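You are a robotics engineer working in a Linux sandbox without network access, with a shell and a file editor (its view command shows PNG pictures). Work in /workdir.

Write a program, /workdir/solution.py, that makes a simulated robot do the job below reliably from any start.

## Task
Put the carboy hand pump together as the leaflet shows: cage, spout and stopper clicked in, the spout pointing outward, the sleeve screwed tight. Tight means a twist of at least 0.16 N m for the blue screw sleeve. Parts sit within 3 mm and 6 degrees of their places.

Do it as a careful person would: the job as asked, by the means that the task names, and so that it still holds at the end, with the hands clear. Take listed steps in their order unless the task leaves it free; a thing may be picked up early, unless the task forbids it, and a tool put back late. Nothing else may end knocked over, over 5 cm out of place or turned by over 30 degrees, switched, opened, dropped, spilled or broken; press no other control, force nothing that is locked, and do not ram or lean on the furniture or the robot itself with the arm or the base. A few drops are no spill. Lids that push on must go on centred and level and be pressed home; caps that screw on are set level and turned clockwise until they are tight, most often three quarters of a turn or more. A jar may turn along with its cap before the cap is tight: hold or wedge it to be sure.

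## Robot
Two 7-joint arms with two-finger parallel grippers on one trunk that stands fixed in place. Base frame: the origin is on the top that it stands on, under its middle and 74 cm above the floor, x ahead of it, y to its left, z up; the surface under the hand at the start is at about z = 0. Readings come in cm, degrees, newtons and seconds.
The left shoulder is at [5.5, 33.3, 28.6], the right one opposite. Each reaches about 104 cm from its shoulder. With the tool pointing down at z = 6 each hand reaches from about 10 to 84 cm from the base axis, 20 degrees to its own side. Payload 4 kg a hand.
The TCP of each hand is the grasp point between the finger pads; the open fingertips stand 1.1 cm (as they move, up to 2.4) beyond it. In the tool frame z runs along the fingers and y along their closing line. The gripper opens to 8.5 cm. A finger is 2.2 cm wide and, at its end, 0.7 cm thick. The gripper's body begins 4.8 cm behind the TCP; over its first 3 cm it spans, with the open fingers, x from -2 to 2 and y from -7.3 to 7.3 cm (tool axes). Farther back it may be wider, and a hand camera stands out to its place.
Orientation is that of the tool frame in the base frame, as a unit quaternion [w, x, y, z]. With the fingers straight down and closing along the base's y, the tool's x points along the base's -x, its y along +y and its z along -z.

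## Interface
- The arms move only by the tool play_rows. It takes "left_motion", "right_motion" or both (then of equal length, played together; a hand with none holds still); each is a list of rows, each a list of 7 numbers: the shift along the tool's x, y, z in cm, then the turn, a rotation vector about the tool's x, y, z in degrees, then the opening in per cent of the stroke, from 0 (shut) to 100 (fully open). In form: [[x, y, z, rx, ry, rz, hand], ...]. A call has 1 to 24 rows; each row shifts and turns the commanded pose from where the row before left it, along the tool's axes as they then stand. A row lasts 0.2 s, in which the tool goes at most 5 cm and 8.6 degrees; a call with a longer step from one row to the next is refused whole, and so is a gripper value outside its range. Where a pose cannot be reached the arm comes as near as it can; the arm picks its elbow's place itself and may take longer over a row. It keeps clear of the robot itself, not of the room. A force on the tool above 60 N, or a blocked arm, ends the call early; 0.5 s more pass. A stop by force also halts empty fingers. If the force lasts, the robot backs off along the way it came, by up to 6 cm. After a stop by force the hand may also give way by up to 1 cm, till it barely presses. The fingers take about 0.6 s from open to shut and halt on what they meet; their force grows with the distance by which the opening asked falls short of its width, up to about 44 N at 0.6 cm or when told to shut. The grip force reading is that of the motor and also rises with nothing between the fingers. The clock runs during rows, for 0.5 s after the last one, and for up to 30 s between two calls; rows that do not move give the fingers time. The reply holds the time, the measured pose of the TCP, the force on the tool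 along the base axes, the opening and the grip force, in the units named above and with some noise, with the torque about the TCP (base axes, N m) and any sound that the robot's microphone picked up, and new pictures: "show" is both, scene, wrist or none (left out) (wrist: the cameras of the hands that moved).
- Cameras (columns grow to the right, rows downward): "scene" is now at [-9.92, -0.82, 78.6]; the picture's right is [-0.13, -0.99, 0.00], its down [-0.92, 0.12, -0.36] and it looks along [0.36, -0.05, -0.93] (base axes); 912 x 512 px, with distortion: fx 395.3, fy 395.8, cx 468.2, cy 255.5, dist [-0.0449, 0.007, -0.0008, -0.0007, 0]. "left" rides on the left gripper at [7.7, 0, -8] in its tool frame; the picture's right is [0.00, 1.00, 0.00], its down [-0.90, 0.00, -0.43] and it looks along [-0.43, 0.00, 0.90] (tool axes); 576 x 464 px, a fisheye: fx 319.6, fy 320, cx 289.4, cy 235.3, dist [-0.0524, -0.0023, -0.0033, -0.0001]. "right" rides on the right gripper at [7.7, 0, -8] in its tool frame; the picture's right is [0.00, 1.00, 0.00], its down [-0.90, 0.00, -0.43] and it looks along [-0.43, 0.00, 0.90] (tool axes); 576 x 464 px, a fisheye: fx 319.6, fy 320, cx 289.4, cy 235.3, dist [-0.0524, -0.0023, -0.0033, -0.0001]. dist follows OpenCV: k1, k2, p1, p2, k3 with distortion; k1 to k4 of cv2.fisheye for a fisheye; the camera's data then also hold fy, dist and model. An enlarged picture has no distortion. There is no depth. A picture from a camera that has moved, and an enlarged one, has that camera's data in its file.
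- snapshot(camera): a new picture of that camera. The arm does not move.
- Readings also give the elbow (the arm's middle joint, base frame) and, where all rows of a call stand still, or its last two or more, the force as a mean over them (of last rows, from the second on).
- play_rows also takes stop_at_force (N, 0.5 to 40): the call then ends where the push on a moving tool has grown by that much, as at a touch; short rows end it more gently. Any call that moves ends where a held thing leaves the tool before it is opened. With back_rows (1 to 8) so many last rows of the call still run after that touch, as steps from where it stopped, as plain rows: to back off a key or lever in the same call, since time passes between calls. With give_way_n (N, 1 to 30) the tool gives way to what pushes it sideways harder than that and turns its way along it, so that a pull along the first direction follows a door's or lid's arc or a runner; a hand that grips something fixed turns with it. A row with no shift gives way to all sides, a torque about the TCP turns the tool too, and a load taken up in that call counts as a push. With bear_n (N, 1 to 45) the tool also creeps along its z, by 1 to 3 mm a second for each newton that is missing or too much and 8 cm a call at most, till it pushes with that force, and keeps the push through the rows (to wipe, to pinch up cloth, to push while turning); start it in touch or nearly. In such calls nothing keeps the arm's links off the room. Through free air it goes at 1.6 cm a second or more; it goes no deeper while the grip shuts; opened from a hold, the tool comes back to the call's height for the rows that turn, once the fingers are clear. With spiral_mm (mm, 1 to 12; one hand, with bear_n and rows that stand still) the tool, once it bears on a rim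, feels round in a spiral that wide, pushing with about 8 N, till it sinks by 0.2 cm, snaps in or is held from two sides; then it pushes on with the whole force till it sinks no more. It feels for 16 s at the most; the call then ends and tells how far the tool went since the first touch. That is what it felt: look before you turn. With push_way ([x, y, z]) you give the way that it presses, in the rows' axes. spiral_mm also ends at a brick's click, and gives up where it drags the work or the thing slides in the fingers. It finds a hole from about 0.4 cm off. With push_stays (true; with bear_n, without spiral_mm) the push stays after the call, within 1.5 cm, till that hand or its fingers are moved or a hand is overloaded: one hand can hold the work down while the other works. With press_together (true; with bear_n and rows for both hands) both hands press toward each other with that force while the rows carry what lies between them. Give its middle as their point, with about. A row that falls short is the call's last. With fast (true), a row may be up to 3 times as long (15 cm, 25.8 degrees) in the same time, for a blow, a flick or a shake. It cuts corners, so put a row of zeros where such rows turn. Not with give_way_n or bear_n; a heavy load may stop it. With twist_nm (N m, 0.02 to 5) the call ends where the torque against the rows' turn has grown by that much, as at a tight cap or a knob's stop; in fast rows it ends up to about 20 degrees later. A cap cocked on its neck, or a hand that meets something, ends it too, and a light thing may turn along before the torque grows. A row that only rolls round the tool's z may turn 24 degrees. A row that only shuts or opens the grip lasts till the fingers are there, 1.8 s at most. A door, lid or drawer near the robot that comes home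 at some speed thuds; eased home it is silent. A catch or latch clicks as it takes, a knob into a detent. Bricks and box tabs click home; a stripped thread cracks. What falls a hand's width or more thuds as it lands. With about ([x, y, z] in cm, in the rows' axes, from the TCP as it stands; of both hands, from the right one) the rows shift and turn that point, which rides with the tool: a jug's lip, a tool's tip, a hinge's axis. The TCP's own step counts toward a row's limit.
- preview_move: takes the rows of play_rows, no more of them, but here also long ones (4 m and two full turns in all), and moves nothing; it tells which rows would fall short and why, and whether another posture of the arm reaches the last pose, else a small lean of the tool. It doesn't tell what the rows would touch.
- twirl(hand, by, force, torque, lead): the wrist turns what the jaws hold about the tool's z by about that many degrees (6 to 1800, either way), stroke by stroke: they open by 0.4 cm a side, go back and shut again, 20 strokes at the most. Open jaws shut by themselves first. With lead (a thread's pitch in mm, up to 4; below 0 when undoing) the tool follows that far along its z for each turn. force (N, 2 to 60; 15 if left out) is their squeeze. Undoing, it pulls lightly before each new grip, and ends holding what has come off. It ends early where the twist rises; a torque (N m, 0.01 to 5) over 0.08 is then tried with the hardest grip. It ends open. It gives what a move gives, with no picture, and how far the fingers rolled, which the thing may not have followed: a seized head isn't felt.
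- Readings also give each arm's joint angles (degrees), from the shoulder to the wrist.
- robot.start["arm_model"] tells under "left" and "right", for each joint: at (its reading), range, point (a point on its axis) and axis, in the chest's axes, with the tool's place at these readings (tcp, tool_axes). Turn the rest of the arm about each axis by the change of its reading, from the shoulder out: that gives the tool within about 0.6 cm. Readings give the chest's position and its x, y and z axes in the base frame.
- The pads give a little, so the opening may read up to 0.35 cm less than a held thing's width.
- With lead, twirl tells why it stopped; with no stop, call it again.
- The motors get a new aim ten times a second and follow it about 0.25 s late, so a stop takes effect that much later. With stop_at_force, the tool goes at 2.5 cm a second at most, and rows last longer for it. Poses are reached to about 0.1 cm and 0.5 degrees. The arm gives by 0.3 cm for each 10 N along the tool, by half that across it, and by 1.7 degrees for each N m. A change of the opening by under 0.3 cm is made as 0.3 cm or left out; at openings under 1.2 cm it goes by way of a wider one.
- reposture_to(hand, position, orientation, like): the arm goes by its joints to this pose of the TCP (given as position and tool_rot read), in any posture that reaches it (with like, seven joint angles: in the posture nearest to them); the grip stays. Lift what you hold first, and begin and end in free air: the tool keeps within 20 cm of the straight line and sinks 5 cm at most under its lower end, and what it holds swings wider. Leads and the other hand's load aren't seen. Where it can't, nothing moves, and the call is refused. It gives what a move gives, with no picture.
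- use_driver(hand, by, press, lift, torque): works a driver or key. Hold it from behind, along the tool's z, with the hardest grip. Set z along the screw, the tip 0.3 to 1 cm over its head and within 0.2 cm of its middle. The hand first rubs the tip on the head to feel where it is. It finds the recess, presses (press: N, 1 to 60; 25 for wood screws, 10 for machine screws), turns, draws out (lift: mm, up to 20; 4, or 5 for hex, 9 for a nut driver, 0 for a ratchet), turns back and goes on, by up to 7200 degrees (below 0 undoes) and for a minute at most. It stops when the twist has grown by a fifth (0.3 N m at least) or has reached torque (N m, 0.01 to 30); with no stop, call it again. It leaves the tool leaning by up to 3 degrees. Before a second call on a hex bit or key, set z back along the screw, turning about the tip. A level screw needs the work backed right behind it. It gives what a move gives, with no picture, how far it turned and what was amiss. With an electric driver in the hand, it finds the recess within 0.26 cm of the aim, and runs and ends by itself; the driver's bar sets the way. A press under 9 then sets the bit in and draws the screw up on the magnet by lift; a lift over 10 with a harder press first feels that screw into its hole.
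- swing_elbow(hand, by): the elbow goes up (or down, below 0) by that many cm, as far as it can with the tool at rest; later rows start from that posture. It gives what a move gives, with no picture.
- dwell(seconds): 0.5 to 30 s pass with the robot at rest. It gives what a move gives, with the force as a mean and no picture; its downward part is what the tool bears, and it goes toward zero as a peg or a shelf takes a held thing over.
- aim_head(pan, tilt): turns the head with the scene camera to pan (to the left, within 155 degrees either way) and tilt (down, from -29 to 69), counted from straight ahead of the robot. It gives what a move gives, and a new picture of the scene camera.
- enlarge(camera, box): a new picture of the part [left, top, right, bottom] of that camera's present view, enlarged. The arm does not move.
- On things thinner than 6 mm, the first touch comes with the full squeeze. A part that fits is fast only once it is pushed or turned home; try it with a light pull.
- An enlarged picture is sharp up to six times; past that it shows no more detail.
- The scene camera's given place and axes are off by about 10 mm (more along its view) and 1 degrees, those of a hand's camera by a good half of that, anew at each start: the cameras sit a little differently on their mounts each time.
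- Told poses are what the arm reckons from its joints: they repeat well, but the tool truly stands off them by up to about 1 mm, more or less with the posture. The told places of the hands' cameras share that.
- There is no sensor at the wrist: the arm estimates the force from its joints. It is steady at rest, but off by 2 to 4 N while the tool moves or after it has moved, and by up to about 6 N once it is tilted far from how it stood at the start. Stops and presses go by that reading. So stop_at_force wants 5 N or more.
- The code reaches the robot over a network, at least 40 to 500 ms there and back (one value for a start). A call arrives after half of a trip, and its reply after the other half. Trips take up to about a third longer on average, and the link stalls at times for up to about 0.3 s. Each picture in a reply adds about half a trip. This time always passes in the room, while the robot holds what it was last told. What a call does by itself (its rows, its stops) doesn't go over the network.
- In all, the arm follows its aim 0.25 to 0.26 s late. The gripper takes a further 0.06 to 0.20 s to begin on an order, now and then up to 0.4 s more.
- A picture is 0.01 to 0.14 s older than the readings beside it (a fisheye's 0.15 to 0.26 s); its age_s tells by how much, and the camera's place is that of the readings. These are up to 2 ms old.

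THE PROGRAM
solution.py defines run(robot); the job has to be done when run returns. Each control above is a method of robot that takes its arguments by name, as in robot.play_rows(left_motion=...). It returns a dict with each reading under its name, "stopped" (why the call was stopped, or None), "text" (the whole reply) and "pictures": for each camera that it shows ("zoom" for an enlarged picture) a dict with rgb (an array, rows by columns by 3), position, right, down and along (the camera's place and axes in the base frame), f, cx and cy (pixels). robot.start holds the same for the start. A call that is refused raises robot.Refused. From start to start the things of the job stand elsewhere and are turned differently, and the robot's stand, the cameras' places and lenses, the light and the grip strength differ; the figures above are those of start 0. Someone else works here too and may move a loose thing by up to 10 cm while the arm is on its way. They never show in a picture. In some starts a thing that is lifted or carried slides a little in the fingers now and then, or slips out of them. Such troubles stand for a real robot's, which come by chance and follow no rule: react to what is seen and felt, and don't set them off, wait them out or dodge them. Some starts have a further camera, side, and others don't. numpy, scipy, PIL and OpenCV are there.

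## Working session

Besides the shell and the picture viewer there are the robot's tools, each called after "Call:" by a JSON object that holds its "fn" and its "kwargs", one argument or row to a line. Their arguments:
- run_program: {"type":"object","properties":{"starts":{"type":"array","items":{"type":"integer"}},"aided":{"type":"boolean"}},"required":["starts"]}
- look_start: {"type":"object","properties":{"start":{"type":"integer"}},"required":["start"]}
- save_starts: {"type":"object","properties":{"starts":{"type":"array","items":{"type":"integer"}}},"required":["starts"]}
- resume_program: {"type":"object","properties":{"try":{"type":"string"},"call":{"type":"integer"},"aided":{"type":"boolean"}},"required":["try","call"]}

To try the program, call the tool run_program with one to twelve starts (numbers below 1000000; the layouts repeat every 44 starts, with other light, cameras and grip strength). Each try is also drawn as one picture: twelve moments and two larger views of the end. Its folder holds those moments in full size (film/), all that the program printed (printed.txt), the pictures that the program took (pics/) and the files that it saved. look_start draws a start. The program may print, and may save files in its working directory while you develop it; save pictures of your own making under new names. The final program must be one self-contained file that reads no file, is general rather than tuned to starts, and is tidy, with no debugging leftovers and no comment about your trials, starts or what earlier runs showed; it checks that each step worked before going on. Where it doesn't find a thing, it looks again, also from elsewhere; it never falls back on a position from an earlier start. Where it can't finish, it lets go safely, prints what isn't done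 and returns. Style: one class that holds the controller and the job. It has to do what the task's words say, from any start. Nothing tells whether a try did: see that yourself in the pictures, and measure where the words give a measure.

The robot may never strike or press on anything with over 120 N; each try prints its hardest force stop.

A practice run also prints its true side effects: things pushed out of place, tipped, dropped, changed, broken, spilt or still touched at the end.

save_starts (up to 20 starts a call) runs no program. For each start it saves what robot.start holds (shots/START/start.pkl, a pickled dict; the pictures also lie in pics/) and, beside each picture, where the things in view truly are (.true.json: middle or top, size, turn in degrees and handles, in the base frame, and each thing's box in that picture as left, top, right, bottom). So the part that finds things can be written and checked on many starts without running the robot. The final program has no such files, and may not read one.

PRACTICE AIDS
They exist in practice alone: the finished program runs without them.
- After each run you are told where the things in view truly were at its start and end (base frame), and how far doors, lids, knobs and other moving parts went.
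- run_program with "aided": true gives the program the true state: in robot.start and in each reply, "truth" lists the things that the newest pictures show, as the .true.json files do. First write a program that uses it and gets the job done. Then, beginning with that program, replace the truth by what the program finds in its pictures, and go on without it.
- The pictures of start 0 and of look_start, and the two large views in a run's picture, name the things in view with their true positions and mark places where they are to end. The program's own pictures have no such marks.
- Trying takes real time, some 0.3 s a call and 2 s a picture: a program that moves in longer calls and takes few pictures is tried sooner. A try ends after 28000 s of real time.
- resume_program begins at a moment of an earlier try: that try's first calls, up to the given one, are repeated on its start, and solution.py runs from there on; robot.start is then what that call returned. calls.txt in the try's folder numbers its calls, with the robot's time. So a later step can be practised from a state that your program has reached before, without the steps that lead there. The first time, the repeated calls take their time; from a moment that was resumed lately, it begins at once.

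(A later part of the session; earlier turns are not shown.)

Call:
{"fn": "run_program", "kwargs": {
  "starts": [40,41,42,43,77,78,79,80,81,82,95,116]
}}

```text
start 40: the program ran to its end; ended at 1310 s after 570 calls; force stops 0; side effects: none; picture: runs/038_start40/film.png
truly, at the start (base frame, cm): hand pump body middle [24.6, -9.6, 3.7], turned -36.0 degrees; red mushroom valve middle [28.4, 15.9, 1.4], turned -5.0 degrees; pale blue bellows middle [27.6, 5.2, 2.7], turned 56.0 degrees; white push top middle [18.5, -30.9, 2.3], turned -94.0 degrees; white valve cage middle [16.3, 16.6, 1.7], turned -103.0 degrees; blue screw sleeve middle [33.1, -30.8, 3.1], turned -111.0 degrees; white spout middle [25.7, -40.2, 4.6], turned -4.0 degrees; red vent stopper middle [16.7, -36.4, 1.2], turned 7.0 degrees; hand pump leaflet middle [48.8, -7.0, 13.3], turned -89.0 degrees; spout parts tray middle [24.7, -35.4, 2.5], turned -94.0 degrees; carboy pump middle [88.0, 21.0, 26.7], slid to -0.0 (shut 0.0, open 3.0); valve parts tray middle [23.9, 11.3, 0.7], turned -85.0 degrees
truly, at the end (base frame, cm): hand pump body middle [28.3, -8.8, 3.7], turned 66.0 degrees; red mushroom valve middle [28.1, -9.1, 7.1], turned -148.0 degrees; pale blue bellows middle [28.1, -9.1, 8.3], turned 33.0 degrees; white push top middle [28.1, -9.1, 11.7], turned 2.0 degrees; white valve cage middle [28.1, -9.1, 7.3], turned -127.0 degrees; blue screw sleeve middle [28.1, -9.1, 8.7], turned 45.0 degrees; white spout middle [31.7, -1.3, 8.5], turned 66.0 degrees; red vent stopper middle [26.1, -13.6, 5.8], turned -57.0 degrees; spout parts tray middle [24.7, -35.4, 2.5], turned -94.0 degrees; valve parts tray middle [23.9, 11.3, 0.7], turned -85.0 degrees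; hand pump leaflet middle [48.8, -7.0, 13.3], turned -89.0 degrees
truly, parts that move: carboy pump slides from 0 (shut) to 30 (open) mm: -0 at the start, -0 to -0 on the way, -0 at the end
stopper: reposture_to was refused: it found no way there; nothing moved
The pump is put together.

start 41: the program ran to its end; ended at 987 s after 489 calls; force stops 0; side effects: none; picture: runs/038_start41/film.png
truly, at the start (base frame, cm): hand pump body middle [25.5, -7.7, 3.7], turned 111.0 degrees; red mushroom valve middle [22.5, 9.3, 1.4], turned -50.0 degrees; pale blue bellows middle [33.3, 10.5, 2.7], turned 92.0 degrees; white push top middle [23.2, -29.7, 2.3], turned 18.0 degrees; white valve cage middle [23.5, 19.3, 1.7], turned 73.0 degrees; blue screw sleeve middle [33.1, -26.1, 3.1], turned -62.0 degrees; white spout middle [30.2, -34.5, 4.6], turned 11.0 degrees; red vent stopper middle [21.1, -36.2, 1.6], turned -79.0 degrees; hand pump leaflet middle [55.1, -9.0, 13.3], turned -90.0 degrees; spout parts tray middle [28.1, -30.0, 2.5], turned -79.0 degrees; valve parts tray middle [25.7, 13.0, 0.7], turned -96.0 degrees; carboy pump middle [93.0, 26.0, 26.7], slid to -0.0 (shut 0.0, open 3.0)
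truly, at the end (base frame, cm): hand pump body middle [26.1, -7.5, 3.7], turned -157.0 degrees; red mushroom valve middle [26.4, -7.3, 7.1], turned 140.0 degrees; pale blue bellows middle [26.4, -7.4, 8.3], turned -123.0 degrees; white push top middle [26.4, -7.3, 11.7], turned 90.0 degrees; white valve cage middle [26.4, -7.3, 7.3], turned -114.0 degrees; blue screw sleeve middle [26.4, -7.3, 8.7], turned -10.0 degrees; white spout middle [18.5, -10.6, 8.5], turned -157.0 degrees; red vent stopper middle [30.9, -5.4, 5.8], turned -69.0 degrees; spout parts tray middle [28.1, -30.1, 2.5], turned -79.0 degrees; valve parts tray middle [25.7, 13.0, 0.7], turned -96.0 degrees
truly, parts that move: carboy pump slides from 0 (shut) to 30 (open) mm: -0 at the start, -0 to -0 on the way, -0 at the end
The pump is put together.

start 42: the program ran to its end; ended at 1074 s after 548 calls; force stops 0; side effects: none; picture: runs/038_start42/film.png
truly, at the start (base frame, cm): hand pump body middle [30.6, 0.3, 3.7], turned 128.0 degrees; red mushroom valve middle [25.6, 20.4, 1.4], turned -33.0 degrees; pale blue bellows middle [35.4, 16.4, 2.7], turned 145.0 degrees; white push top middle [22.2, -18.4, 2.3], turned -25.0 degrees; white valve cage middle [21.2, 19.3, 1.7], turned -82.0 degrees; blue screw sleeve middle [31.3, -24.6, 3.1], turned 171.0 degrees; white spout middle [31.3, -30.7, 4.6], turned -3.0 degrees; red vent stopper middle [24.1, -25.4, 1.2], turned 53.0 degrees; hand pump leaflet middle [54.0, -2.0, 13.3], turned -90.0 degrees; spout parts tray middle [30.4, -25.8, 2.5], turned -93.0 degrees; valve parts tray middle [30.0, 21.0, 0.7], turned -90.0 degrees; carboy pump middle [93.0, 31.0, 26.7], slid to -0.0 (shut 0.0, open 3.0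)
truly, at the end (base frame, cm): hand pump body middle [31.1, 0.0, 3.7], turned -76.0 degrees; red mushroom valve middle [31.0, 0.3, 7.1], turned 133.0 degrees; pale blue bellows middle [31.1, 0.3, 8.3], turned 176.0 degrees; white push top middle [31.1, 0.4, 11.7], turned 81.0 degrees; white valve cage middle [31.0, 0.3, 7.3], turned 112.0 degrees; blue screw sleeve middle [31.0, 0.3, 8.7], turned 110.0 degrees; white spout middle [33.1, -8.0, 8.5], turned -77.0 degrees; red vent stopper middle [29.8, 5.1, 5.8], turned 44.0 degrees; spout parts tray middle [30.4, -25.8, 2.5], turned -93.0 degrees; valve parts tray middle [30.0, 21.0, 0.7], turned -90.0 degrees
truly, parts that move: carboy pump slides from 0 (shut) to 30 (open) mm: -0 at the start, -0 to -0 on the way, -0 at the end; brown mailer left inner wall turns from 90 (shut) to 0 (open) degrees: 0 at the start, 0 to 0 on the way, 0 at the end
The pump is put together.

start 43: the program ran to its end; ended at 1187 s after 529 calls; force stops 0; side effects: none; picture: runs/038_start43/film.png
truly, at the start (base frame, cm): hand pump body middle [23.5, -4.5, 3.7], turned 22.0 degrees; red mushroom valve middle [26.7, 16.2, 1.4], turned 178.0 degrees; pale blue bellows middle [32.6, 16.0, 2.7], turned 162.0 degrees; white push top middle [24.3, -19.3, 2.3], turned 176.0 degrees; white valve cage middle [27.6, 25.7, 1.7], turned -29.0 degrees; blue screw sleeve middle [36.5, -22.4, 3.1], turned -91.0 degrees; white spout middle [31.1, -31.0, 4.6], turned -1.0 degrees; red vent stopper middle [20.9, -26.0, 1.2], turned 179.0 degrees; hand pump leaflet middle [54.9, 1.6, 13.3], turned -85.0 degrees; spout parts tray middle [30.0, -26.1, 2.5], turned -91.0 degrees; valve parts tray middle [28.1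, 21.7, 0.7], turned -93.0 degrees
truly, at the end (base frame, cm): hand pump body middle [23.3, -3.4, 3.7], turned 74.0 degrees; red mushroom valve middle [23.2, -3.8, 7.1], turned -94.0 degrees; pale blue bellows middle [23.2, -3.7, 8.3], turned -47.0 degrees; white push top middle [23.2, -3.6, 11.7], turned -122.0 degrees; white valve cage middle [23.2, -3.7, 7.3], turned 60.0 degrees; blue screw sleeve middle [23.2, -3.7, 8.7], turned -31.0 degrees; white spout middle [25.5, 4.5, 8.5], turned 74.0 degrees; red vent stopper middle [21.9, -8.5, 5.8], turned -73.0 degrees; spout parts tray middle [30.0, -26.1, 2.5], turned -91.0 degrees; valve parts tray middle [28.1, 21.7, 0.7], turned -93.0 degrees
The pump is put together.

start 77: the program ran to its end; ended at 1078 s after 505 calls; force stops 0; side effects: none; picture: runs/038_start77/film.png
truly, at the start (base frame, cm): hand pump body middle [25.6, 2.4, 3.7], turned 158.0 degrees; red mushroom valve middle [37.8, 29.5, 1.4], turned -45.0 degrees; pale blue bellows middle [27.4, 23.5, 2.7], turned -102.0 degrees; white push top middle [21.3, -13.2, 2.3], turned -1.0 degrees; white valve cage middle [31.2, 29.2, 1.7], turned -137.0 degrees; blue screw sleeve middle [37.8, -17.8, 3.1], turned 33.0 degrees; white spout middle [28.9, -23.6, 4.6], turned -14.0 degrees; red vent stopper middle [35.8, -27.8, 1.2], turned -63.0 degrees; hand pump leaflet middle [55.1, 2.3, 13.3], turned -93.0 degrees; valve parts tray middle [29.9, 23.1, 0.7], turned -94.0 degrees; spout parts tray middle [28.9, -18.6, 2.5], turned -104.0 degrees
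truly, at the end (base frame, cm): hand pump body middle [25.2, 3.5, 3.7], turned 68.0 degrees; red mushroom valve middle [25.1, 3.1, 7.1], turned -122.0 degrees; pale blue bellows middle [25.1, 3.1, 8.3], turned 158.0 degrees; white push top middle [25.0, 3.0, 11.7], turned -132.0 degrees; white valve cage middle [25.1, 3.1, 7.3], turned 127.0 degrees; blue screw sleeve middle [25.1, 3.1, 8.7], turned -109.0 degrees; white spout middle [28.2, 11.1, 8.5], turned 68.0 degrees; red vent stopper middle [23.2, -1.4, 5.8], turned -78.0 degrees; valve parts tray middle [29.9, 23.1, 0.7], turned -94.0 degrees; spout parts tray middle [28.9, -18.6, 2.5], turned -104.0 degrees
The pump is put together.

start 78: the program ran to its end; ended at 1171 s after 549 calls; force stops 0; side effects: none; picture: runs/038_start78/film.png
truly, at the start (base frame, cm): hand pump body middle [28.0, -5.0, 3.7], turned -46.0 degrees; red mushroom valve middle [29.3, 22.3, 1.4], turned 169.0 degrees; pale blue bellows middle [29.7, 16.3, 2.7], turned -30.0 degrees; white push top middle [21.9, -24.6, 2.3], turned 106.0 degrees; white valve cage middle [22.0, 17.3, 1.7], turned 100.0 degrees; blue screw sleeve middle [30.9, -25.2, 3.1], turned -92.0 degrees; white spout middle [25.3, -33.6, 4.6], turned -2.0 degrees; red vent stopper middle [32.4, -31.0, 1.2], turned 144.0 degrees; hand pump leaflet middle [54.9, -14.7, 13.3], turned -83.0 degrees; valve parts tray middle [27.3, 18.2, 0.7], turned -101.0 degrees; spout parts tray middle [24.3, -28.7, 2.5], turned -92.0 degrees
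truly, at the end (base frame, cm): hand pump body middle [28.0, -4.0, 3.7], turned 79.0 degrees; red mushroom valve middle [27.9, -4.4, 7.1], turned 8.0 degrees; pale blue bellows middle [27.8, -4.3, 8.3], turned -175.0 degrees; white push top middle [27.9, -4.3, 11.7], turned -143.0 degrees; white valve cage middle [27.9, -4.4, 7.3], turned 89.0 degrees; blue screw sleeve middle [27.9, -4.4, 8.7], turned -39.0 degrees; white spout middle [29.5, 4.0, 8.5], turned 79.0 degrees; red vent stopper middle [27.0, -9.2, 5.8], turned -123.0 degrees; spout parts tray middle [24.3, -28.7, 2.5], turned -92.0 degrees; valve parts tray middle [27.3, 18.2, 0.7], turned -101.0 degrees; hand pump leaflet middle [54.9, -14.7, 13.3], turned -83.0 degrees
stopper: the stopper has moved
The pump is put together.

start 79: the program ran to its end; ended at 1121 s after 542 calls; force stops 0; side effects: none; picture: runs/038_start79/film.png
truly, at the start (base frame, cm): hand pump body middle [28.5, 7.2, 3.7], turned 61.0 degrees; red mushroom valve middle [22.1, 20.8, 1.4], turned 88.0 degrees; pale blue bellows middle [30.2, 28.9, 2.7], turned -90.0 degrees; white push top middle [22.3, -13.2, 2.3], turned -72.0 degrees; white valve cage middle [21.0, 31.6, 1.7], turned 86.0 degrees; blue screw sleeve middle [34.4, -17.1, 3.1], turned -95.0 degrees; white spout middle [28.5, -25.2, 4.6], turned -5.0 degrees; red vent stopper middle [23.5, -21.1, 1.2], turned 84.0 degrees; hand pump leaflet middle [54.5, 0.9, 13.3], turned -86.0 degrees; valve parts tray middle [29.0, 26.8, 0.7], turned -89.0 degrees; spout parts tray middle [27.6, -20.3, 2.5], turned -95.0 degrees
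truly, at the end (base frame, cm): hand pump body middle [33.3, 1.0, 3.7], turned 89.0 degrees; red mushroom valve middle [33.2, 0.7, 7.1], turned 120.0 degrees; pale blue bellows middle [33.2, 0.7, 8.3], turned -90.0 degrees; white push top middle [33.2, 0.7, 11.7], turned 3.0 degrees; white valve cage middle [33.2, 0.7, 7.3], turned 176.0 degrees; blue screw sleeve middle [33.2, 0.7, 8.7], turned 159.0 degrees; white spout middle [33.4, 9.2, 8.5], turned 89.0 degrees; red vent stopper middle [33.2, -4.2, 5.8], turned -89.0 degrees; valve parts tray middle [29.0, 26.8, 0.7], turned -89.0 degrees; spout parts tray middle [27.6, -20.3, 2.5], turned -95.0 degrees
truly, parts that move: brown mailer left inner wall turns from 90 (shut) to 0 (open) degrees: 0 at the start, 0 to 0 on the way, 0 at the end
The pump is put together.

start 80: the program ran to its end; ended at 1069 s after 549 calls; force stops 0; side effects: none; picture: runs/038_start80/film.png
truly, at the start (base frame, cm): hand pump body middle [29.8, 1.2, 3.7], turned -121.0 degrees; red mushroom valve middle [22.3, 22.3, 1.4], turned 84.0 degrees; pale blue bellows middle [36.7, 31.5, 2.7], turned 101.0 degrees; white push top middle [23.4, -14.4, 2.3], turned 173.0 degrees; white valve cage middle [27.1, 23.1, 1.7], turned 93.0 degrees; blue screw sleeve middle [34.2, -14.6, 3.1], turned -95.0 degrees; white spout middle [28.1, -22.7, 4.6], turned -5.0 degrees; red vent stopper middle [21.4, -22.3, 1.2], turned 60.0 degrees; hand pump leaflet middle [54.4, -4.8, 13.3], turned -89.0 degrees; spout parts tray middle [27.4, -17.8, 2.5], turned -95.0 degrees; valve parts tray middle [28.2, 29.2, 0.7], turned -89.0 degrees
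truly, at the end (base frame, cm): hand pump body middle [30.0, 2.0, 3.7], turned 84.0 degrees; red mushroom valve middle [30.0, 1.6, 7.1], turned 5.0 degrees; pale blue bellows middle [30.0, 1.6, 8.3], turned -145.0 degrees; white push top middle [30.0, 1.5, 11.7], turned -103.0 degrees; white valve cage middle [30.0, 1.6, 7.3], turned -49.0 degrees; blue screw sleeve middle [30.0, 1.6, 8.7], turned 123.0 degrees; white spout middle [30.9, 10.1, 8.5], turned 83.0 degrees; red vent stopper middle [29.4, -3.3, 5.8], turned -100.0 degrees; valve parts tray middle [28.2, 29.2, 0.7], turned -89.0 degrees; spout parts tray middle [27.4, -17.8, 2.5], turned -95.0 degrees
The pump is put together.

start 81: the program ran to its end; ended at 1115 s after 548 calls; force stops 0; side effects: none; picture: runs/038_start81/film.png
truly, at the start (base frame, cm): hand pump body middle [23.8, 1.5, 3.7], turned 50.0 degrees; red mushroom valve middle [27.1, 21.3, 1.4], turned -157.0 degrees; pale blue bellows middle [38.1, 22.8, 2.7], turned 2.0 degrees; white push top middle [21.2, -16.1, 2.3], turned -42.0 degrees; white valve cage middle [22.1, 32.0, 1.7], turned 40.0 degrees; blue screw sleeve middle [37.2, -19.7, 3.1], turned -159.0 degrees; white spout middle [28.9, -26.5, 4.6], turned -6.0 degrees; red vent stopper middle [28.2, -18.7, 1.2], turned -22.0 degrees; hand pump leaflet middle [54.9, 0.8, 13.3], turned -89.0 degrees; valve parts tray middle [29.9, 26.2, 0.7], turned -92.0 degrees; spout parts tray middle [28.2, -21.6, 2.5], turned -96.0 degrees
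truly, at the end (base frame, cm): hand pump body middle [27.8, 2.6, 3.7], turned 79.0 degrees; red mushroom valve middle [27.7, 2.2, 7.1], turned -126.0 degrees; pale blue bellows middle [27.7, 2.2, 8.3], turned 168.0 degrees; white push top middle [27.8, 2.2, 11.7], turned -56.0 degrees; white valve cage middle [27.7, 2.2, 7.3], turned 73.0 degrees; blue screw sleeve middle [27.7, 2.2, 8.7], turned 145.0 degrees; white spout middle [29.3, 10.6, 8.5], turned 80.0 degrees; red vent stopper middle [26.7, -2.6, 5.8], turned -87.0 degrees; valve parts tray middle [29.9, 26.2, 0.7], turned -92.0 degrees; spout parts tray middle [28.2, -21.6, 2.5], turned -96.0 degrees
The pump is put together.

start 82: the program ran to its end; ended at 1051 s after 523 calls; force stops 0; side effects: none; picture: runs/038_start82/film.png
truly, at the start (base frame, cm): hand pump body middle [24.5, -8.3, 3.7], turned -134.0 degrees; red mushroom valve middle [28.9, 18.2, 1.4], turned 17.0 degrees; pale blue bellows middle [24.3, 10.0, 2.7], turned -98.0 degrees; white push top middle [23.3, -26.8, 2.3], turned 133.0 degrees; white valve cage middle [32.8, 14.2, 1.7], turned 29.0 degrees; blue screw sleeve middle [34.5, -28.0, 3.1], turned -90.0 degrees; white spout middle [29.1, -36.6, 4.6], turned 0.0 degrees; red vent stopper middle [21.4, -33.3, 1.2], turned 47.0 degrees; hand pump leaflet middle [53.7, -12.4, 13.3], turned -85.0 degrees; spout parts tray middle [28.0, -31.8, 2.5], turned -90.0 degrees; valve parts tray middle [27.0, 14.0, 0.7], turned -103.0 degrees
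truly, at the end (base frame, cm): hand pump body middle [23.6, -7.3, 3.7], turned 137.0 degrees; red mushroom valve middle [23.8, -7.5, 7.1], turned 3.0 degrees; pale blue bellows middle [23.8, -7.5, 8.3], turned -140.0 degrees; white push top middle [23.8, -7.6, 11.7], turned 63.0 degrees; white valve cage middle [23.8, -7.5, 7.3], turned 1.0 degrees; blue screw sleeve middle [23.8, -7.5, 8.7], turned 152.0 degrees; white spout middle [17.6, -1.7, 8.5], turned 137.0 degrees; red vent stopper middle [27.4, -10.8, 5.8], turned -68.0 degrees; spout parts tray middle [28.0, -31.8, 2.5], turned -90.0 degrees; valve parts tray middle [27.0, 14.0, 0.7], turned -103.0 degrees; hand pump leaflet middle [53.7, -12.4, 13.3], turned -85.0 degrees
The pump is put together.

start 95: the program ran to its end; ended at 1202 s after 639 calls; force stops 0; side effects: none; picture: runs/038_start95/film.png
truly, at the start (base frame, cm): hand pump body middle [46.4, -4.2, 3.7], turned -56.0 degrees; red mushroom valve middle [26.7, -8.3, 1.4], turned 160.0 degrees; pale blue bellows middle [29.0, -2.3, 2.7], turned -5.0 degrees; white push top middle [66.2, -2.7, 2.3], turned -91.0 degrees; white valve cage middle [21.9, 8.1, 1.7], turned -37.0 degrees; blue screw sleeve middle [64.3, 7.6, 3.1], turned 144.0 degrees; white spout middle [73.8, -0.8, 4.6], turned 83.0 degrees; red vent stopper middle [71.4, -7.1, 1.2], turned -77.0 degrees; hand pump leaflet middle [44.9, 23.6, 13.3], turned 0.0 degrees; valve parts tray middle [27.0, -0.6, 0.7], turned -4.0 degrees; spout parts tray middle [68.9, -1.5, 2.5], turned -6.0 degrees
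truly, at the end (base frame, cm): hand pump body middle [47.0, -7.1, 3.7], turned -49.0 degrees; red mushroom valve middle [46.8, -6.8, 7.1], turned -24.0 degrees; pale blue bellows middle [46.7, -6.9, 8.3], turned 51.0 degrees; white push top middle [46.8, -6.8, 11.7], turned -107.0 degrees; white valve cage middle [46.7, -6.8, 7.3], turned -26.0 degrees; blue screw sleeve middle [46.7, -6.8, 8.7], turned 34.0 degrees; white spout middle [52.3, -13.3, 8.5], turned -50.0 degrees; red vent stopper middle [43.5, -3.1, 5.8], turned 165.0 degrees; hand pump leaflet middle [44.9, 23.6, 13.3], turned 0.0 degrees; carboy pump middle [14.0, 63.0, 26.7], slid to -0.0 (shut 0.0, open 3.0)
truly, parts that move: carboy pump slides from 0 (shut) to 30 (open) mm: -0 at the start, -0 to -0 on the way, -0 at the end
cage: the cage has moved
sleeve: the body has moved
The pump is put together.

start 116: the program ran to its end; ended at 2385 s after 899 calls; force stops 0; side effects: cp sleeve is still touched; picture: runs/038_start116/film.png
truly, at the start (base frame, cm): hand pump body middle [51.2, -4.5, 3.7], turned -175.0 degrees; red mushroom valve middle [28.5, -5.7, 1.4], turned 76.0 degrees; pale blue bellows middle [20.9, -2.8, 2.7], turned -105.0 degrees; white push top middle [70.2, -8.8, 2.3], turned 134.0 degrees; white valve cage middle [22.7, 5.1, 1.7], turned 47.0 degrees; blue screw sleeve middle [66.3, 4.8, 3.1], turned 64.0 degrees; white spout middle [76.5, 0.1, 4.6], turned 89.0 degrees; red vent stopper middle [72.0, -2.4, 1.2], turned -158.0 degrees; hand pump leaflet middle [44.0, 24.8, 13.3], turned -2.0 degrees; valve parts tray middle [25.8, -3.8, 0.7], turned -10.0 degrees; spout parts tray middle [71.7, -1.0, 2.5], turned -1.0 degrees
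truly, at the end (base frame, cm): hand pump body middle [48.6, -5.6, 3.7], turned 124.0 degrees; pale blue bellows middle [48.8, -5.9, 8.3], turned 35.0 degrees; white push top middle [48.8, -6.0, 11.7], turned 94.0 degrees; white valve cage middle [48.8, -6.0, 7.3], turned -83.0 degrees; blue screw sleeve middle [48.8, -6.0, 9.6], turned -34.0 degrees; white spout middle [76.5, 0.1, 4.6], turned 89.0 degrees; red vent stopper middle [71.9, -2.3, 1.2], turned 118.0 degrees; valve parts tray middle [25.8, -3.8, 0.7], turned -10.0 degrees; spout parts tray middle [71.7, -1.0, 2.5], turned -1.0 degrees; hand pump leaflet middle [46.9, 37.4, 13.3], turned -3.0 degrees
truly, parts that move: carboy pump slides from 0 (shut) to 30 (open) mm: -0 at the start, -0 to -0 on the way, -0 at the end
sleeve: the body is not where it was
sleeve: the left hand did not get through
sleeve: the left hand did not get through
sleeve: the left hand did not get through
sleeve: the left hand did not get through
sleeve: the left hand did not get through
sleeve: the left hand did not get through
sleeve: the left hand did not get through
drawing back: the left hand did not get through
drawing back: the left hand did not get through
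drawing back: the left hand did not get through
Not done: sleeve, spout, stopper.
```

View /workdir/runs/038_start116/film.png

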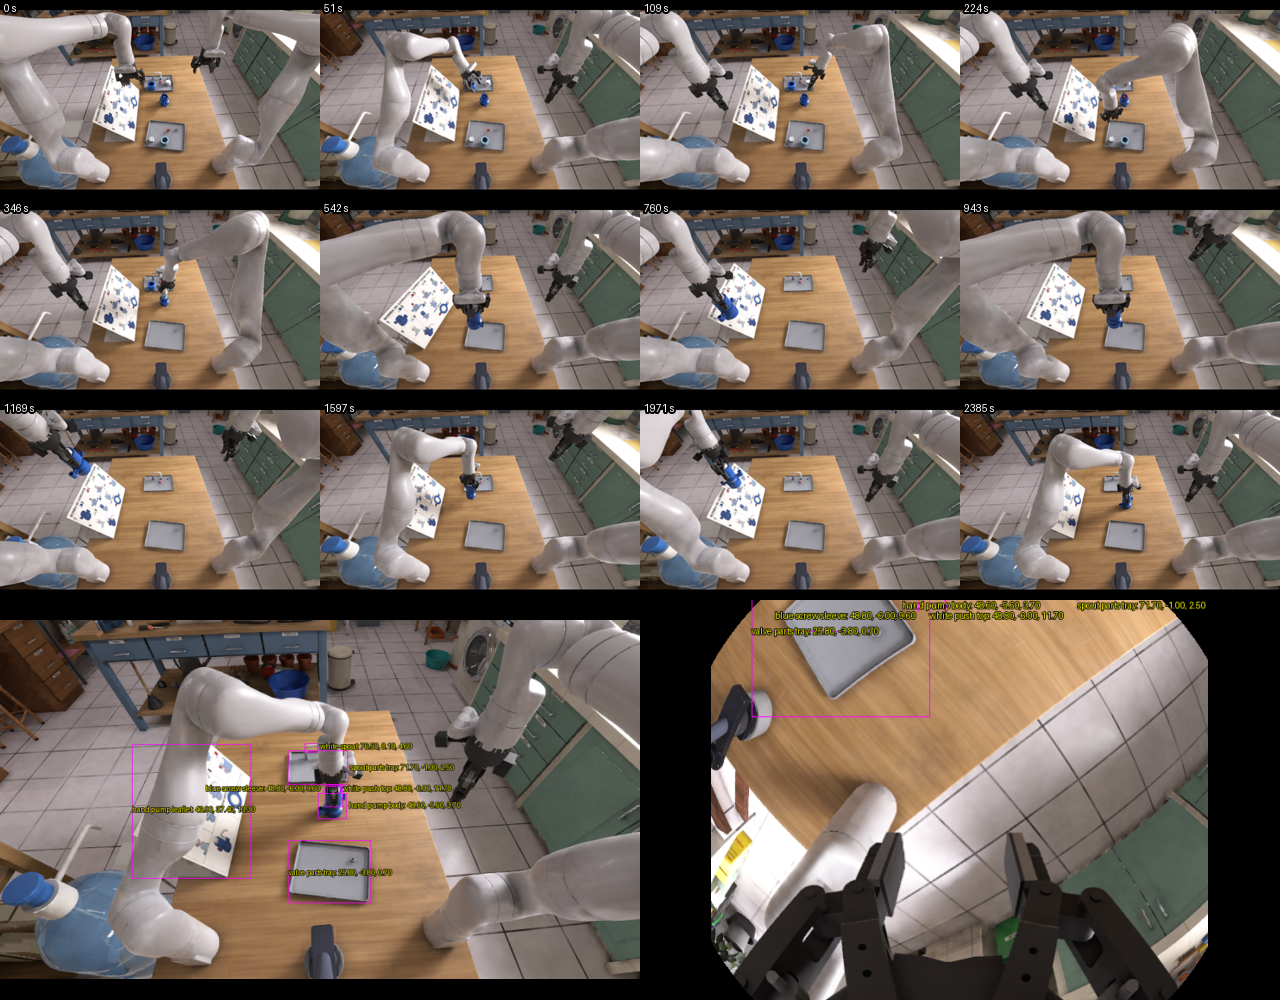

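```bash
cd /workdir/runs/038_start116; ls; ls pics | tail -5; ls film; wc calls.txt; cat printed.txt | tail -20; sed -n '330,480p' calls.txt | cut -c1-200
```

```text
calls.txt
film
film.png
pics
printed.txt
solution.py
957_right.png
964_left.json
964_left.png
969_zoom.json
969_zoom.png
00_0s.png
01_51s.png
02_109s.png
03_224s.png
04_346s.png
05_542s.png
06_760s.png
07_943s.png
08_1169s.png
09_1597s.png
10_1971s.png
11_2385s.png
  899  3596 21616 calls.txt
sleeve: the body is not where it was
sleeve: the left hand did not get through
sleeve: the left hand did not get through
sleeve: the left hand did not get through
sleeve: the left hand did not get through
sleeve: the left hand did not get through
sleeve: the left hand did not get through
sleeve: the left hand did not get through
drawing back: the left hand did not get through
drawing back: the left hand did not get through
drawing back: the left hand did not get through
Not done: sleeve, spout, stopper.
330 680.4 s snapshot
331 687.5 s reposture_to
332 691.6 s reposture_to
333 695.7 s reposture_to
334 699.9 s reposture_to
335 704.0 s reposture_to
336 708.1 s reposture_to
337 708.2 s snapshot
338 715.7 s reposture_to
339 719.8 s reposture_to
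340 724.0 s reposture_to
341 725.9 s reposture_to
342 727.8 s reposture_to
343 729.9 s reposture_to
344 730.0 s snapshot
345 735.6 s reposture_to
346 738.0 s reposture_to
347 740.0 s reposture_to
348 741.8 s reposture_to
349 743.9 s reposture_to
350 744.0 s snapshot
351 749.7 s reposture_to
352 752.1 s reposture_to
353 756.3 s reposture_to
354 760.4 s reposture_to
355 764.5 s reposture_to
356 764.5 s snapshot
357 772.0 s reposture_to
358 776.1 s reposture_to
359 780.2 s reposture_to
360 784.4 s reposture_to
361 788.5 s reposture_to
362 792.6 s reposture_to
363 792.6 s snapshot
364 797.8 s reposture_to
365 799.4 s reposture_to
366 801.0 s reposture_to
367 802.5 s reposture_to
368 802.6 s enlarge
369 804.2 s play_rows
370 805.6 s play_rows
371 809.3 s reposture_to
372 813.0 s reposture_to
373 816.7 s reposture_to
374 820.5 s reposture_to
375 820.5 s snapshot
376 823.8 s reposture_to
377 827.1 s reposture_to
378 827.1 s snapshot
379 833.8 s reposture_to
380 837.0 s reposture_to
381 838.9 s reposture_to
382 840.8 s reposture_to
383 840.9 s snapshot
384 846.3 s reposture_to
385 848.6 s reposture_to
386 851.0 s reposture_to
387 854.2 s reposture_to
388 857.5 s reposture_to
389 857.5 s snapshot
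390 863.4 s reposture_to
391 866.6 s reposture_to
392 870.8 s reposture_to
393 874.8 s reposture_to
394 879.0 s reposture_to
395 879.0 s snapshot
396 886.2 s reposture_to
397 890.2 s reposture_to
398 894.4 s reposture_to
399 898.5 s reposture_to
400 902.6 s reposture_to
401 906.8 s reposture_to
402 906.8 s snapshot
403 913.8 s reposture_to
404 917.8 s reposture_to
405 922.0 s reposture_to
406 923.9 s reposture_to
407 925.8 s reposture_to
408 927.9 s reposture_to
409 927.9 s snapshot
410 932.7 s reposture_to
411 934.8 s reposture_to
412 936.8 s reposture_to
413 938.8 s reposture_to
414 940.8 s reposture_to
415 942.7 s reposture_to
416 942.7 s snapshot
417 945.9 s enlarge
418 948.5 s reposture_to
419 950.5 s reposture_to
420 952.3 s reposture_to
421 956.5 s reposture_to
422 960.8 s reposture_to
423 964.9 s reposture_to
424 964.9 s snapshot
425 972.4 s reposture_to
426 976.6 s reposture_to
427 980.7 s reposture_to
428 984.8 s reposture_to
429 988.9 s reposture_to
430 993.0 s reposture_to
431 993.1 s snapshot
432 999.2 s reposture_to
433 1002.2 s reposture_to
434 1005.3 s reposture_to
435 1008.3 s reposture_to
436 1008.3 s enlarge
437 1010.0 s play_rows
438 1011.6 s play_rows
439 1014.3 s reposture_to
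440 1017.0 s reposture_to
441 1019.7 s reposture_to
442 1019.8 s snapshot
443 1023.1 s reposture_to
444 1026.3 s reposture_to
445 1026.3 s snapshot
446 1032.4 s reposture_to
447 1035.7 s reposture_to
448 1037.6 s reposture_to
449 1039.5 s reposture_to
450 1039.5 s snapshot
451 1044.7 s reposture_to
452 1047.0 s reposture_to
453 1049.4 s reposture_to
454 1052.6 s reposture_to
455 1055.8 s reposture_to
456 1056.0 s snapshot
457 1062.2 s reposture_to
458 1065.4 s reposture_to
459 1069.6 s reposture_to
460 1073.6 s reposture_to
461 1077.8 s reposture_to
462 1077.9 s snapshot
463 1085.0 s reposture_to
464 1089.0 s reposture_to
465 1093.2 s reposture_to
466 1097.3 s reposture_to
467 1101.4 s reposture_to
468 1105.6 s reposture_to
469 1105.6 s snapshot
470 1112.6 s reposture_to
471 1116.7 s reposture_to
472 1120.9 s reposture_to
473 1122.8 s reposture_to
474 1124.7 s reposture_to
475 1126.5 s reposture_to
476 1126.6 s snapshot
477 1131.4 s reposture_to
478 1133.4 s reposture_to
479 1135.3 s reposture_to
480 1137.2 s reposture_to
```

```bash
cd /workdir; sed -n '225,310p' runs/038_start116/calls.txt | awk '{printf "%s %s %s; ", $1,$2,$4}'; echo; grep -n "    def \|^def " src/e_class.py src/f_job.py | cut -c1-140
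```

```text
225 382.7 enlarge; 226 389.0 play_rows; 227 389.1 enlarge; 228 392.3 play_rows; 229 392.3 enlarge; 230 393.6 play_rows; 231 398.4 play_rows; 232 401.3 play_rows; 233 405.9 play_rows; 234 408.2 play_rows; 235 408.3 enlarge; 236 409.1 snapshot; 237 409.9 play_rows; 238 413.2 reposture_to; 239 416.5 reposture_to; 240 419.8 reposture_to; 241 419.9 snapshot; 242 423.1 reposture_to; 243 426.4 reposture_to; 244 426.4 snapshot; 245 432.5 reposture_to; 246 435.7 reposture_to; 247 437.6 reposture_to; 248 439.6 reposture_to; 249 439.6 snapshot; 250 444.8 reposture_to; 251 447.1 reposture_to; 252 449.5 reposture_to; 253 451.9 reposture_to; 254 454.3 reposture_to; 255 456.7 reposture_to; 256 456.7 snapshot; 257 461.8 reposture_to; 258 464.2 reposture_to; 259 466.6 reposture_to; 260 470.7 reposture_to; 261 474.8 reposture_to; 262 479.0 reposture_to; 263 479.1 snapshot; 264 486.2 reposture_to; 265 490.3 reposture_to; 266 494.4 reposture_to; 267 498.5 reposture_to; 268 502.6 reposture_to; 269 506.8 reposture_to; 270 506.9 snapshot; 271 513.9 reposture_to; 272 518.0 reposture_to; 273 522.1 reposture_to; 274 524.1 reposture_to; 275 526.0 reposture_to; 276 528.0 reposture_to; 277 528.1 snapshot; 278 533.8 reposture_to; 279 536.2 reposture_to; 280 538.1 reposture_to; 281 540.0 reposture_to; 282 542.1 reposture_to; 283 542.2 snapshot; 284 547.7 reposture_to; 285 550.2 reposture_to; 286 554.4 reposture_to; 287 558.5 reposture_to; 288 562.6 reposture_to; 289 562.6 snapshot; 290 570.0 reposture_to; 291 574.3 reposture_to; 292 578.4 reposture_to; 293 582.6 reposture_to; 294 586.7 reposture_to; 295 590.8 reposture_to; 296 590.9 snapshot; 297 595.5 reposture_to; 298 596.8 reposture_to; 299 598.7 reposture_to; 300 599.9 reposture_to; 301 599.9 enlarge; 302 601.9 play_rows; 303 604.2 play_rows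; 304 608.3 reposture_to; 305 612.4 reposture_to; 306 616.5 reposture_to; 307 620.5 reposture_to; 308 620.6 snapshot; 309 623.9 reposture_to; 310 627.1 reposture_to; 
src/e_class.py:11:    def __init__(self, robot):
src/e_class.py:25:    def call(self, control, **arguments):
src/e_class.py:36:    def side(hand):
src/e_class.py:39:    def tcp(self, hand):
src/e_class.py:45:    def joints(self, hand):
src/e_class.py:48:    def width(self, hand):
src/e_class.py:51:    def force(self, hand):
src/e_class.py:54:    def play(self, hand, steps, **options):
src/e_class.py:63:    def set_jaws(self, hand, opening):
src/e_class.py:67:    def glide(self, hand, target, step=2., **options):
src/e_class.py:75:    def ease(self, hand, target):
src/e_class.py:80:    def feel_down(self, hand, target, beyond):
src/e_class.py:87:    def rise(self, hand, height):
src/e_class.py:90:    def bear_down(self, hand, force, steps=np.zeros((5, 6)), **options):
src/e_class.py:95:    def floor(self, pose):
src/e_class.py:99:    def pump(self):
src/e_class.py:103:    def fixtures(self):
src/e_class.py:107:    def solids(self, name):
src/e_class.py:110:    def pose_of(self, name):
src/e_class.py:113:    def surface(self, name, pose=None):
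src/e_class.py:118:    def apart(self, name, other, pose=None):
src/e_class.py:122:    def obstacles(self, without=(), **moved):
src/e_class.py:136:    def arm_at(self, hand, joints, width=STROKE, pose=None):
src/e_class.py:142:    def arm_now(self, hand):
src/e_class.py:147:    def room(self, hand, tcp, elbow, width, obstacles):
src/e_class.py:158:    def rest(self, hand):
src/e_class.py:165:    def posture_near(self, hand, pose, like):
src/e_class.py:171:    def stance(self, hand, poses, widths, obstacles, hover, along=False, roll=0, least=.1, like=None):
src/e_class.py:177:        def back(pose, distance):
src/e_class.py:209:    def handiest(self, poses, width, without=(), hover=1, **needs):
src/e_class.py:218:    def gauge(self, hand):
src/e_class.py:223:        def gap(joints):
src/e_class.py:234:    def route(self, hand, goal):
src/e_class.py:240:        def roomy(joints):
src/e_class.py:244:        def free(first, second):
src/e_class.py:262:    def travel(self, hand, goal, pose=None):
src/e_class.py:277:    def hop(self, hand, joints, pose=None, splits=2):
src/e_class.py:293:    def park(self, hand):
src/e_class.py:303:    def parked(self, hand):
src/e_class.py:308:    def view(self, hand, picture):
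src/e_class.py:320:    def snapshot(self, hand):
src/e_class.py:327:    def zoom(self, hand, points, margin):
src/e_class.py:339:    def screens(self, name, eye, place):
src/e_class.py:350:    def hidden(self, name, tcp, width, points=None, load=None):
src/e_class.py:358:    def recognise(self, view, name, guesses, reach):
src/e_class.py:370:        def match(pose, distance):
src/e_class.py:373:        def fit_from(pose, _, share, propped=False):
src/e_class.py:384:        def best_pose():
src/e_class.py:410:    def guesses(self, name, place):
src/e_class.py:418:    def look_at(self, hand, name, unsure=False):
src/e_class.py:437:    def face(self, name):
src/e_class.py:455:    def note_pose(self, name, pose):
src/e_class.py:465:    def find_furniture(self, views):
src/e_class.py:467:        def evidence(images, height):
src/e_class.py:499:    def on_table(self, place):
src/e_class.py:503:    def patches(self, view, colour):
src/e_class.py:526:    def search(self, views, names):
src/e_class.py:547:    def go_and_look(self, hand, x, y, height=36):
src/e_class.py:558:    def survey(self, names):
src/e_class.py:580:    def calibrate(self, hand):
src/f_job.py:3:    def picks(self, name, fitting=True):
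src/f_job.py:22:    def steadied(self, name):
src/f_job.py:26:    def workplace(self, hand, name, body, least=.12):
src/f_job.py:40:    def placing(self, hand, name, grip, body, obstacles, like, least=.12):
src/f_job.py:47:    def pump_goals(self, turns):
src/f_job.py:61:    def plan(self, name, options, reluctance=1):
src/f_job.py:83:    def arrange(self, name, options):
src/f_job.py:92:    def arrange_empty(self, name, some_grips):
src/f_job.py:101:    def free_spots(self, name, landing, near):
src/f_job.py:115:    def relocations(self, name, below=np.inf):
src/f_job.py:133:    def within_reach(self, name, pose):
src/f_job.py:142:    def pick(self, name, way):
src/f_job.py:166:    def see_load(self, hand):
src/f_job.py:175:    def see_from_side(self, hand):
src/f_job.py:199:    def check_hold(self, hand):
src/f_job.py:203:    def fit_held(self, view, name, pose):
src/f_job.py:205:        def best_of(steps, axes, slack):
src/f_job.py:218:    def let_go(self, hand, height=0, back=0):
src/f_job.py:229:    def put_down(self, hand, goal):
src/f_job.py:248:    def relay(self, name):
src/f_job.py:265:    def approach_pump(self, hand, stance):
src/f_job.py:274:    def steady(self, hand, name, stance):
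src/f_job.py:287:    def release_pump(self):
src/f_job.py:293:    def take_stand(self, name, plan, opening):
src/f_job.py:305:    def press(self, hand, limit):
src/f_job.py:314:    def press_with_tips(self, name):
src/f_job.py:331:    def carry_to_pump(self, hand):
src/f_job.py:347:    def peek(self, hand, name):
src/f_job.py:364:    def insert(self, hand, stance):
src/f_job.py:383:    def inspect(self, hand, name):
src/f_job.py:400:    def confirm(self, name, hand=None):
src/f_job.py:415:    def close_on_pump(self, hand):
src/f_job.py:420:    def take_pump(self, hand, stance):
src/f_job.py:430:    def take_sleeve(self, angle):
src/f_job.py:442:    def rolls(angle, step=20):
src/f_job.py:447:    def run_down(self, angle):
src/f_job.py:451:    def run_sleeve(self):
src/f_job.py:460:    def move_pump(self, goal):
src/f_job.py:477:    def make_room(self, name):
src/f_job.py:500:    def wind_up(self, hand):
src/f_job.py:521:    def screw_sleeve(self):
src/f_job.py:537:    def fetch(self, name):
src/f_job.py:555:    def fit(self, name):
src/f_job.py:572:    def find_missing(self, needed):
src/f_job.py:578:    def step(self, name):
src/f_job.py:591:    def free_hands(self):
src/f_job.py:610:    def set_aside(self, hand):
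src/f_job.py:622:    def persist(self, what, action, tries):
src/f_job.py:634:    def draw_back(self):
src/f_job.py:639:    def get_ready(self):
src/f_job.py:652:    def work(self):
src/f_job.py:661:def run(robot):
```

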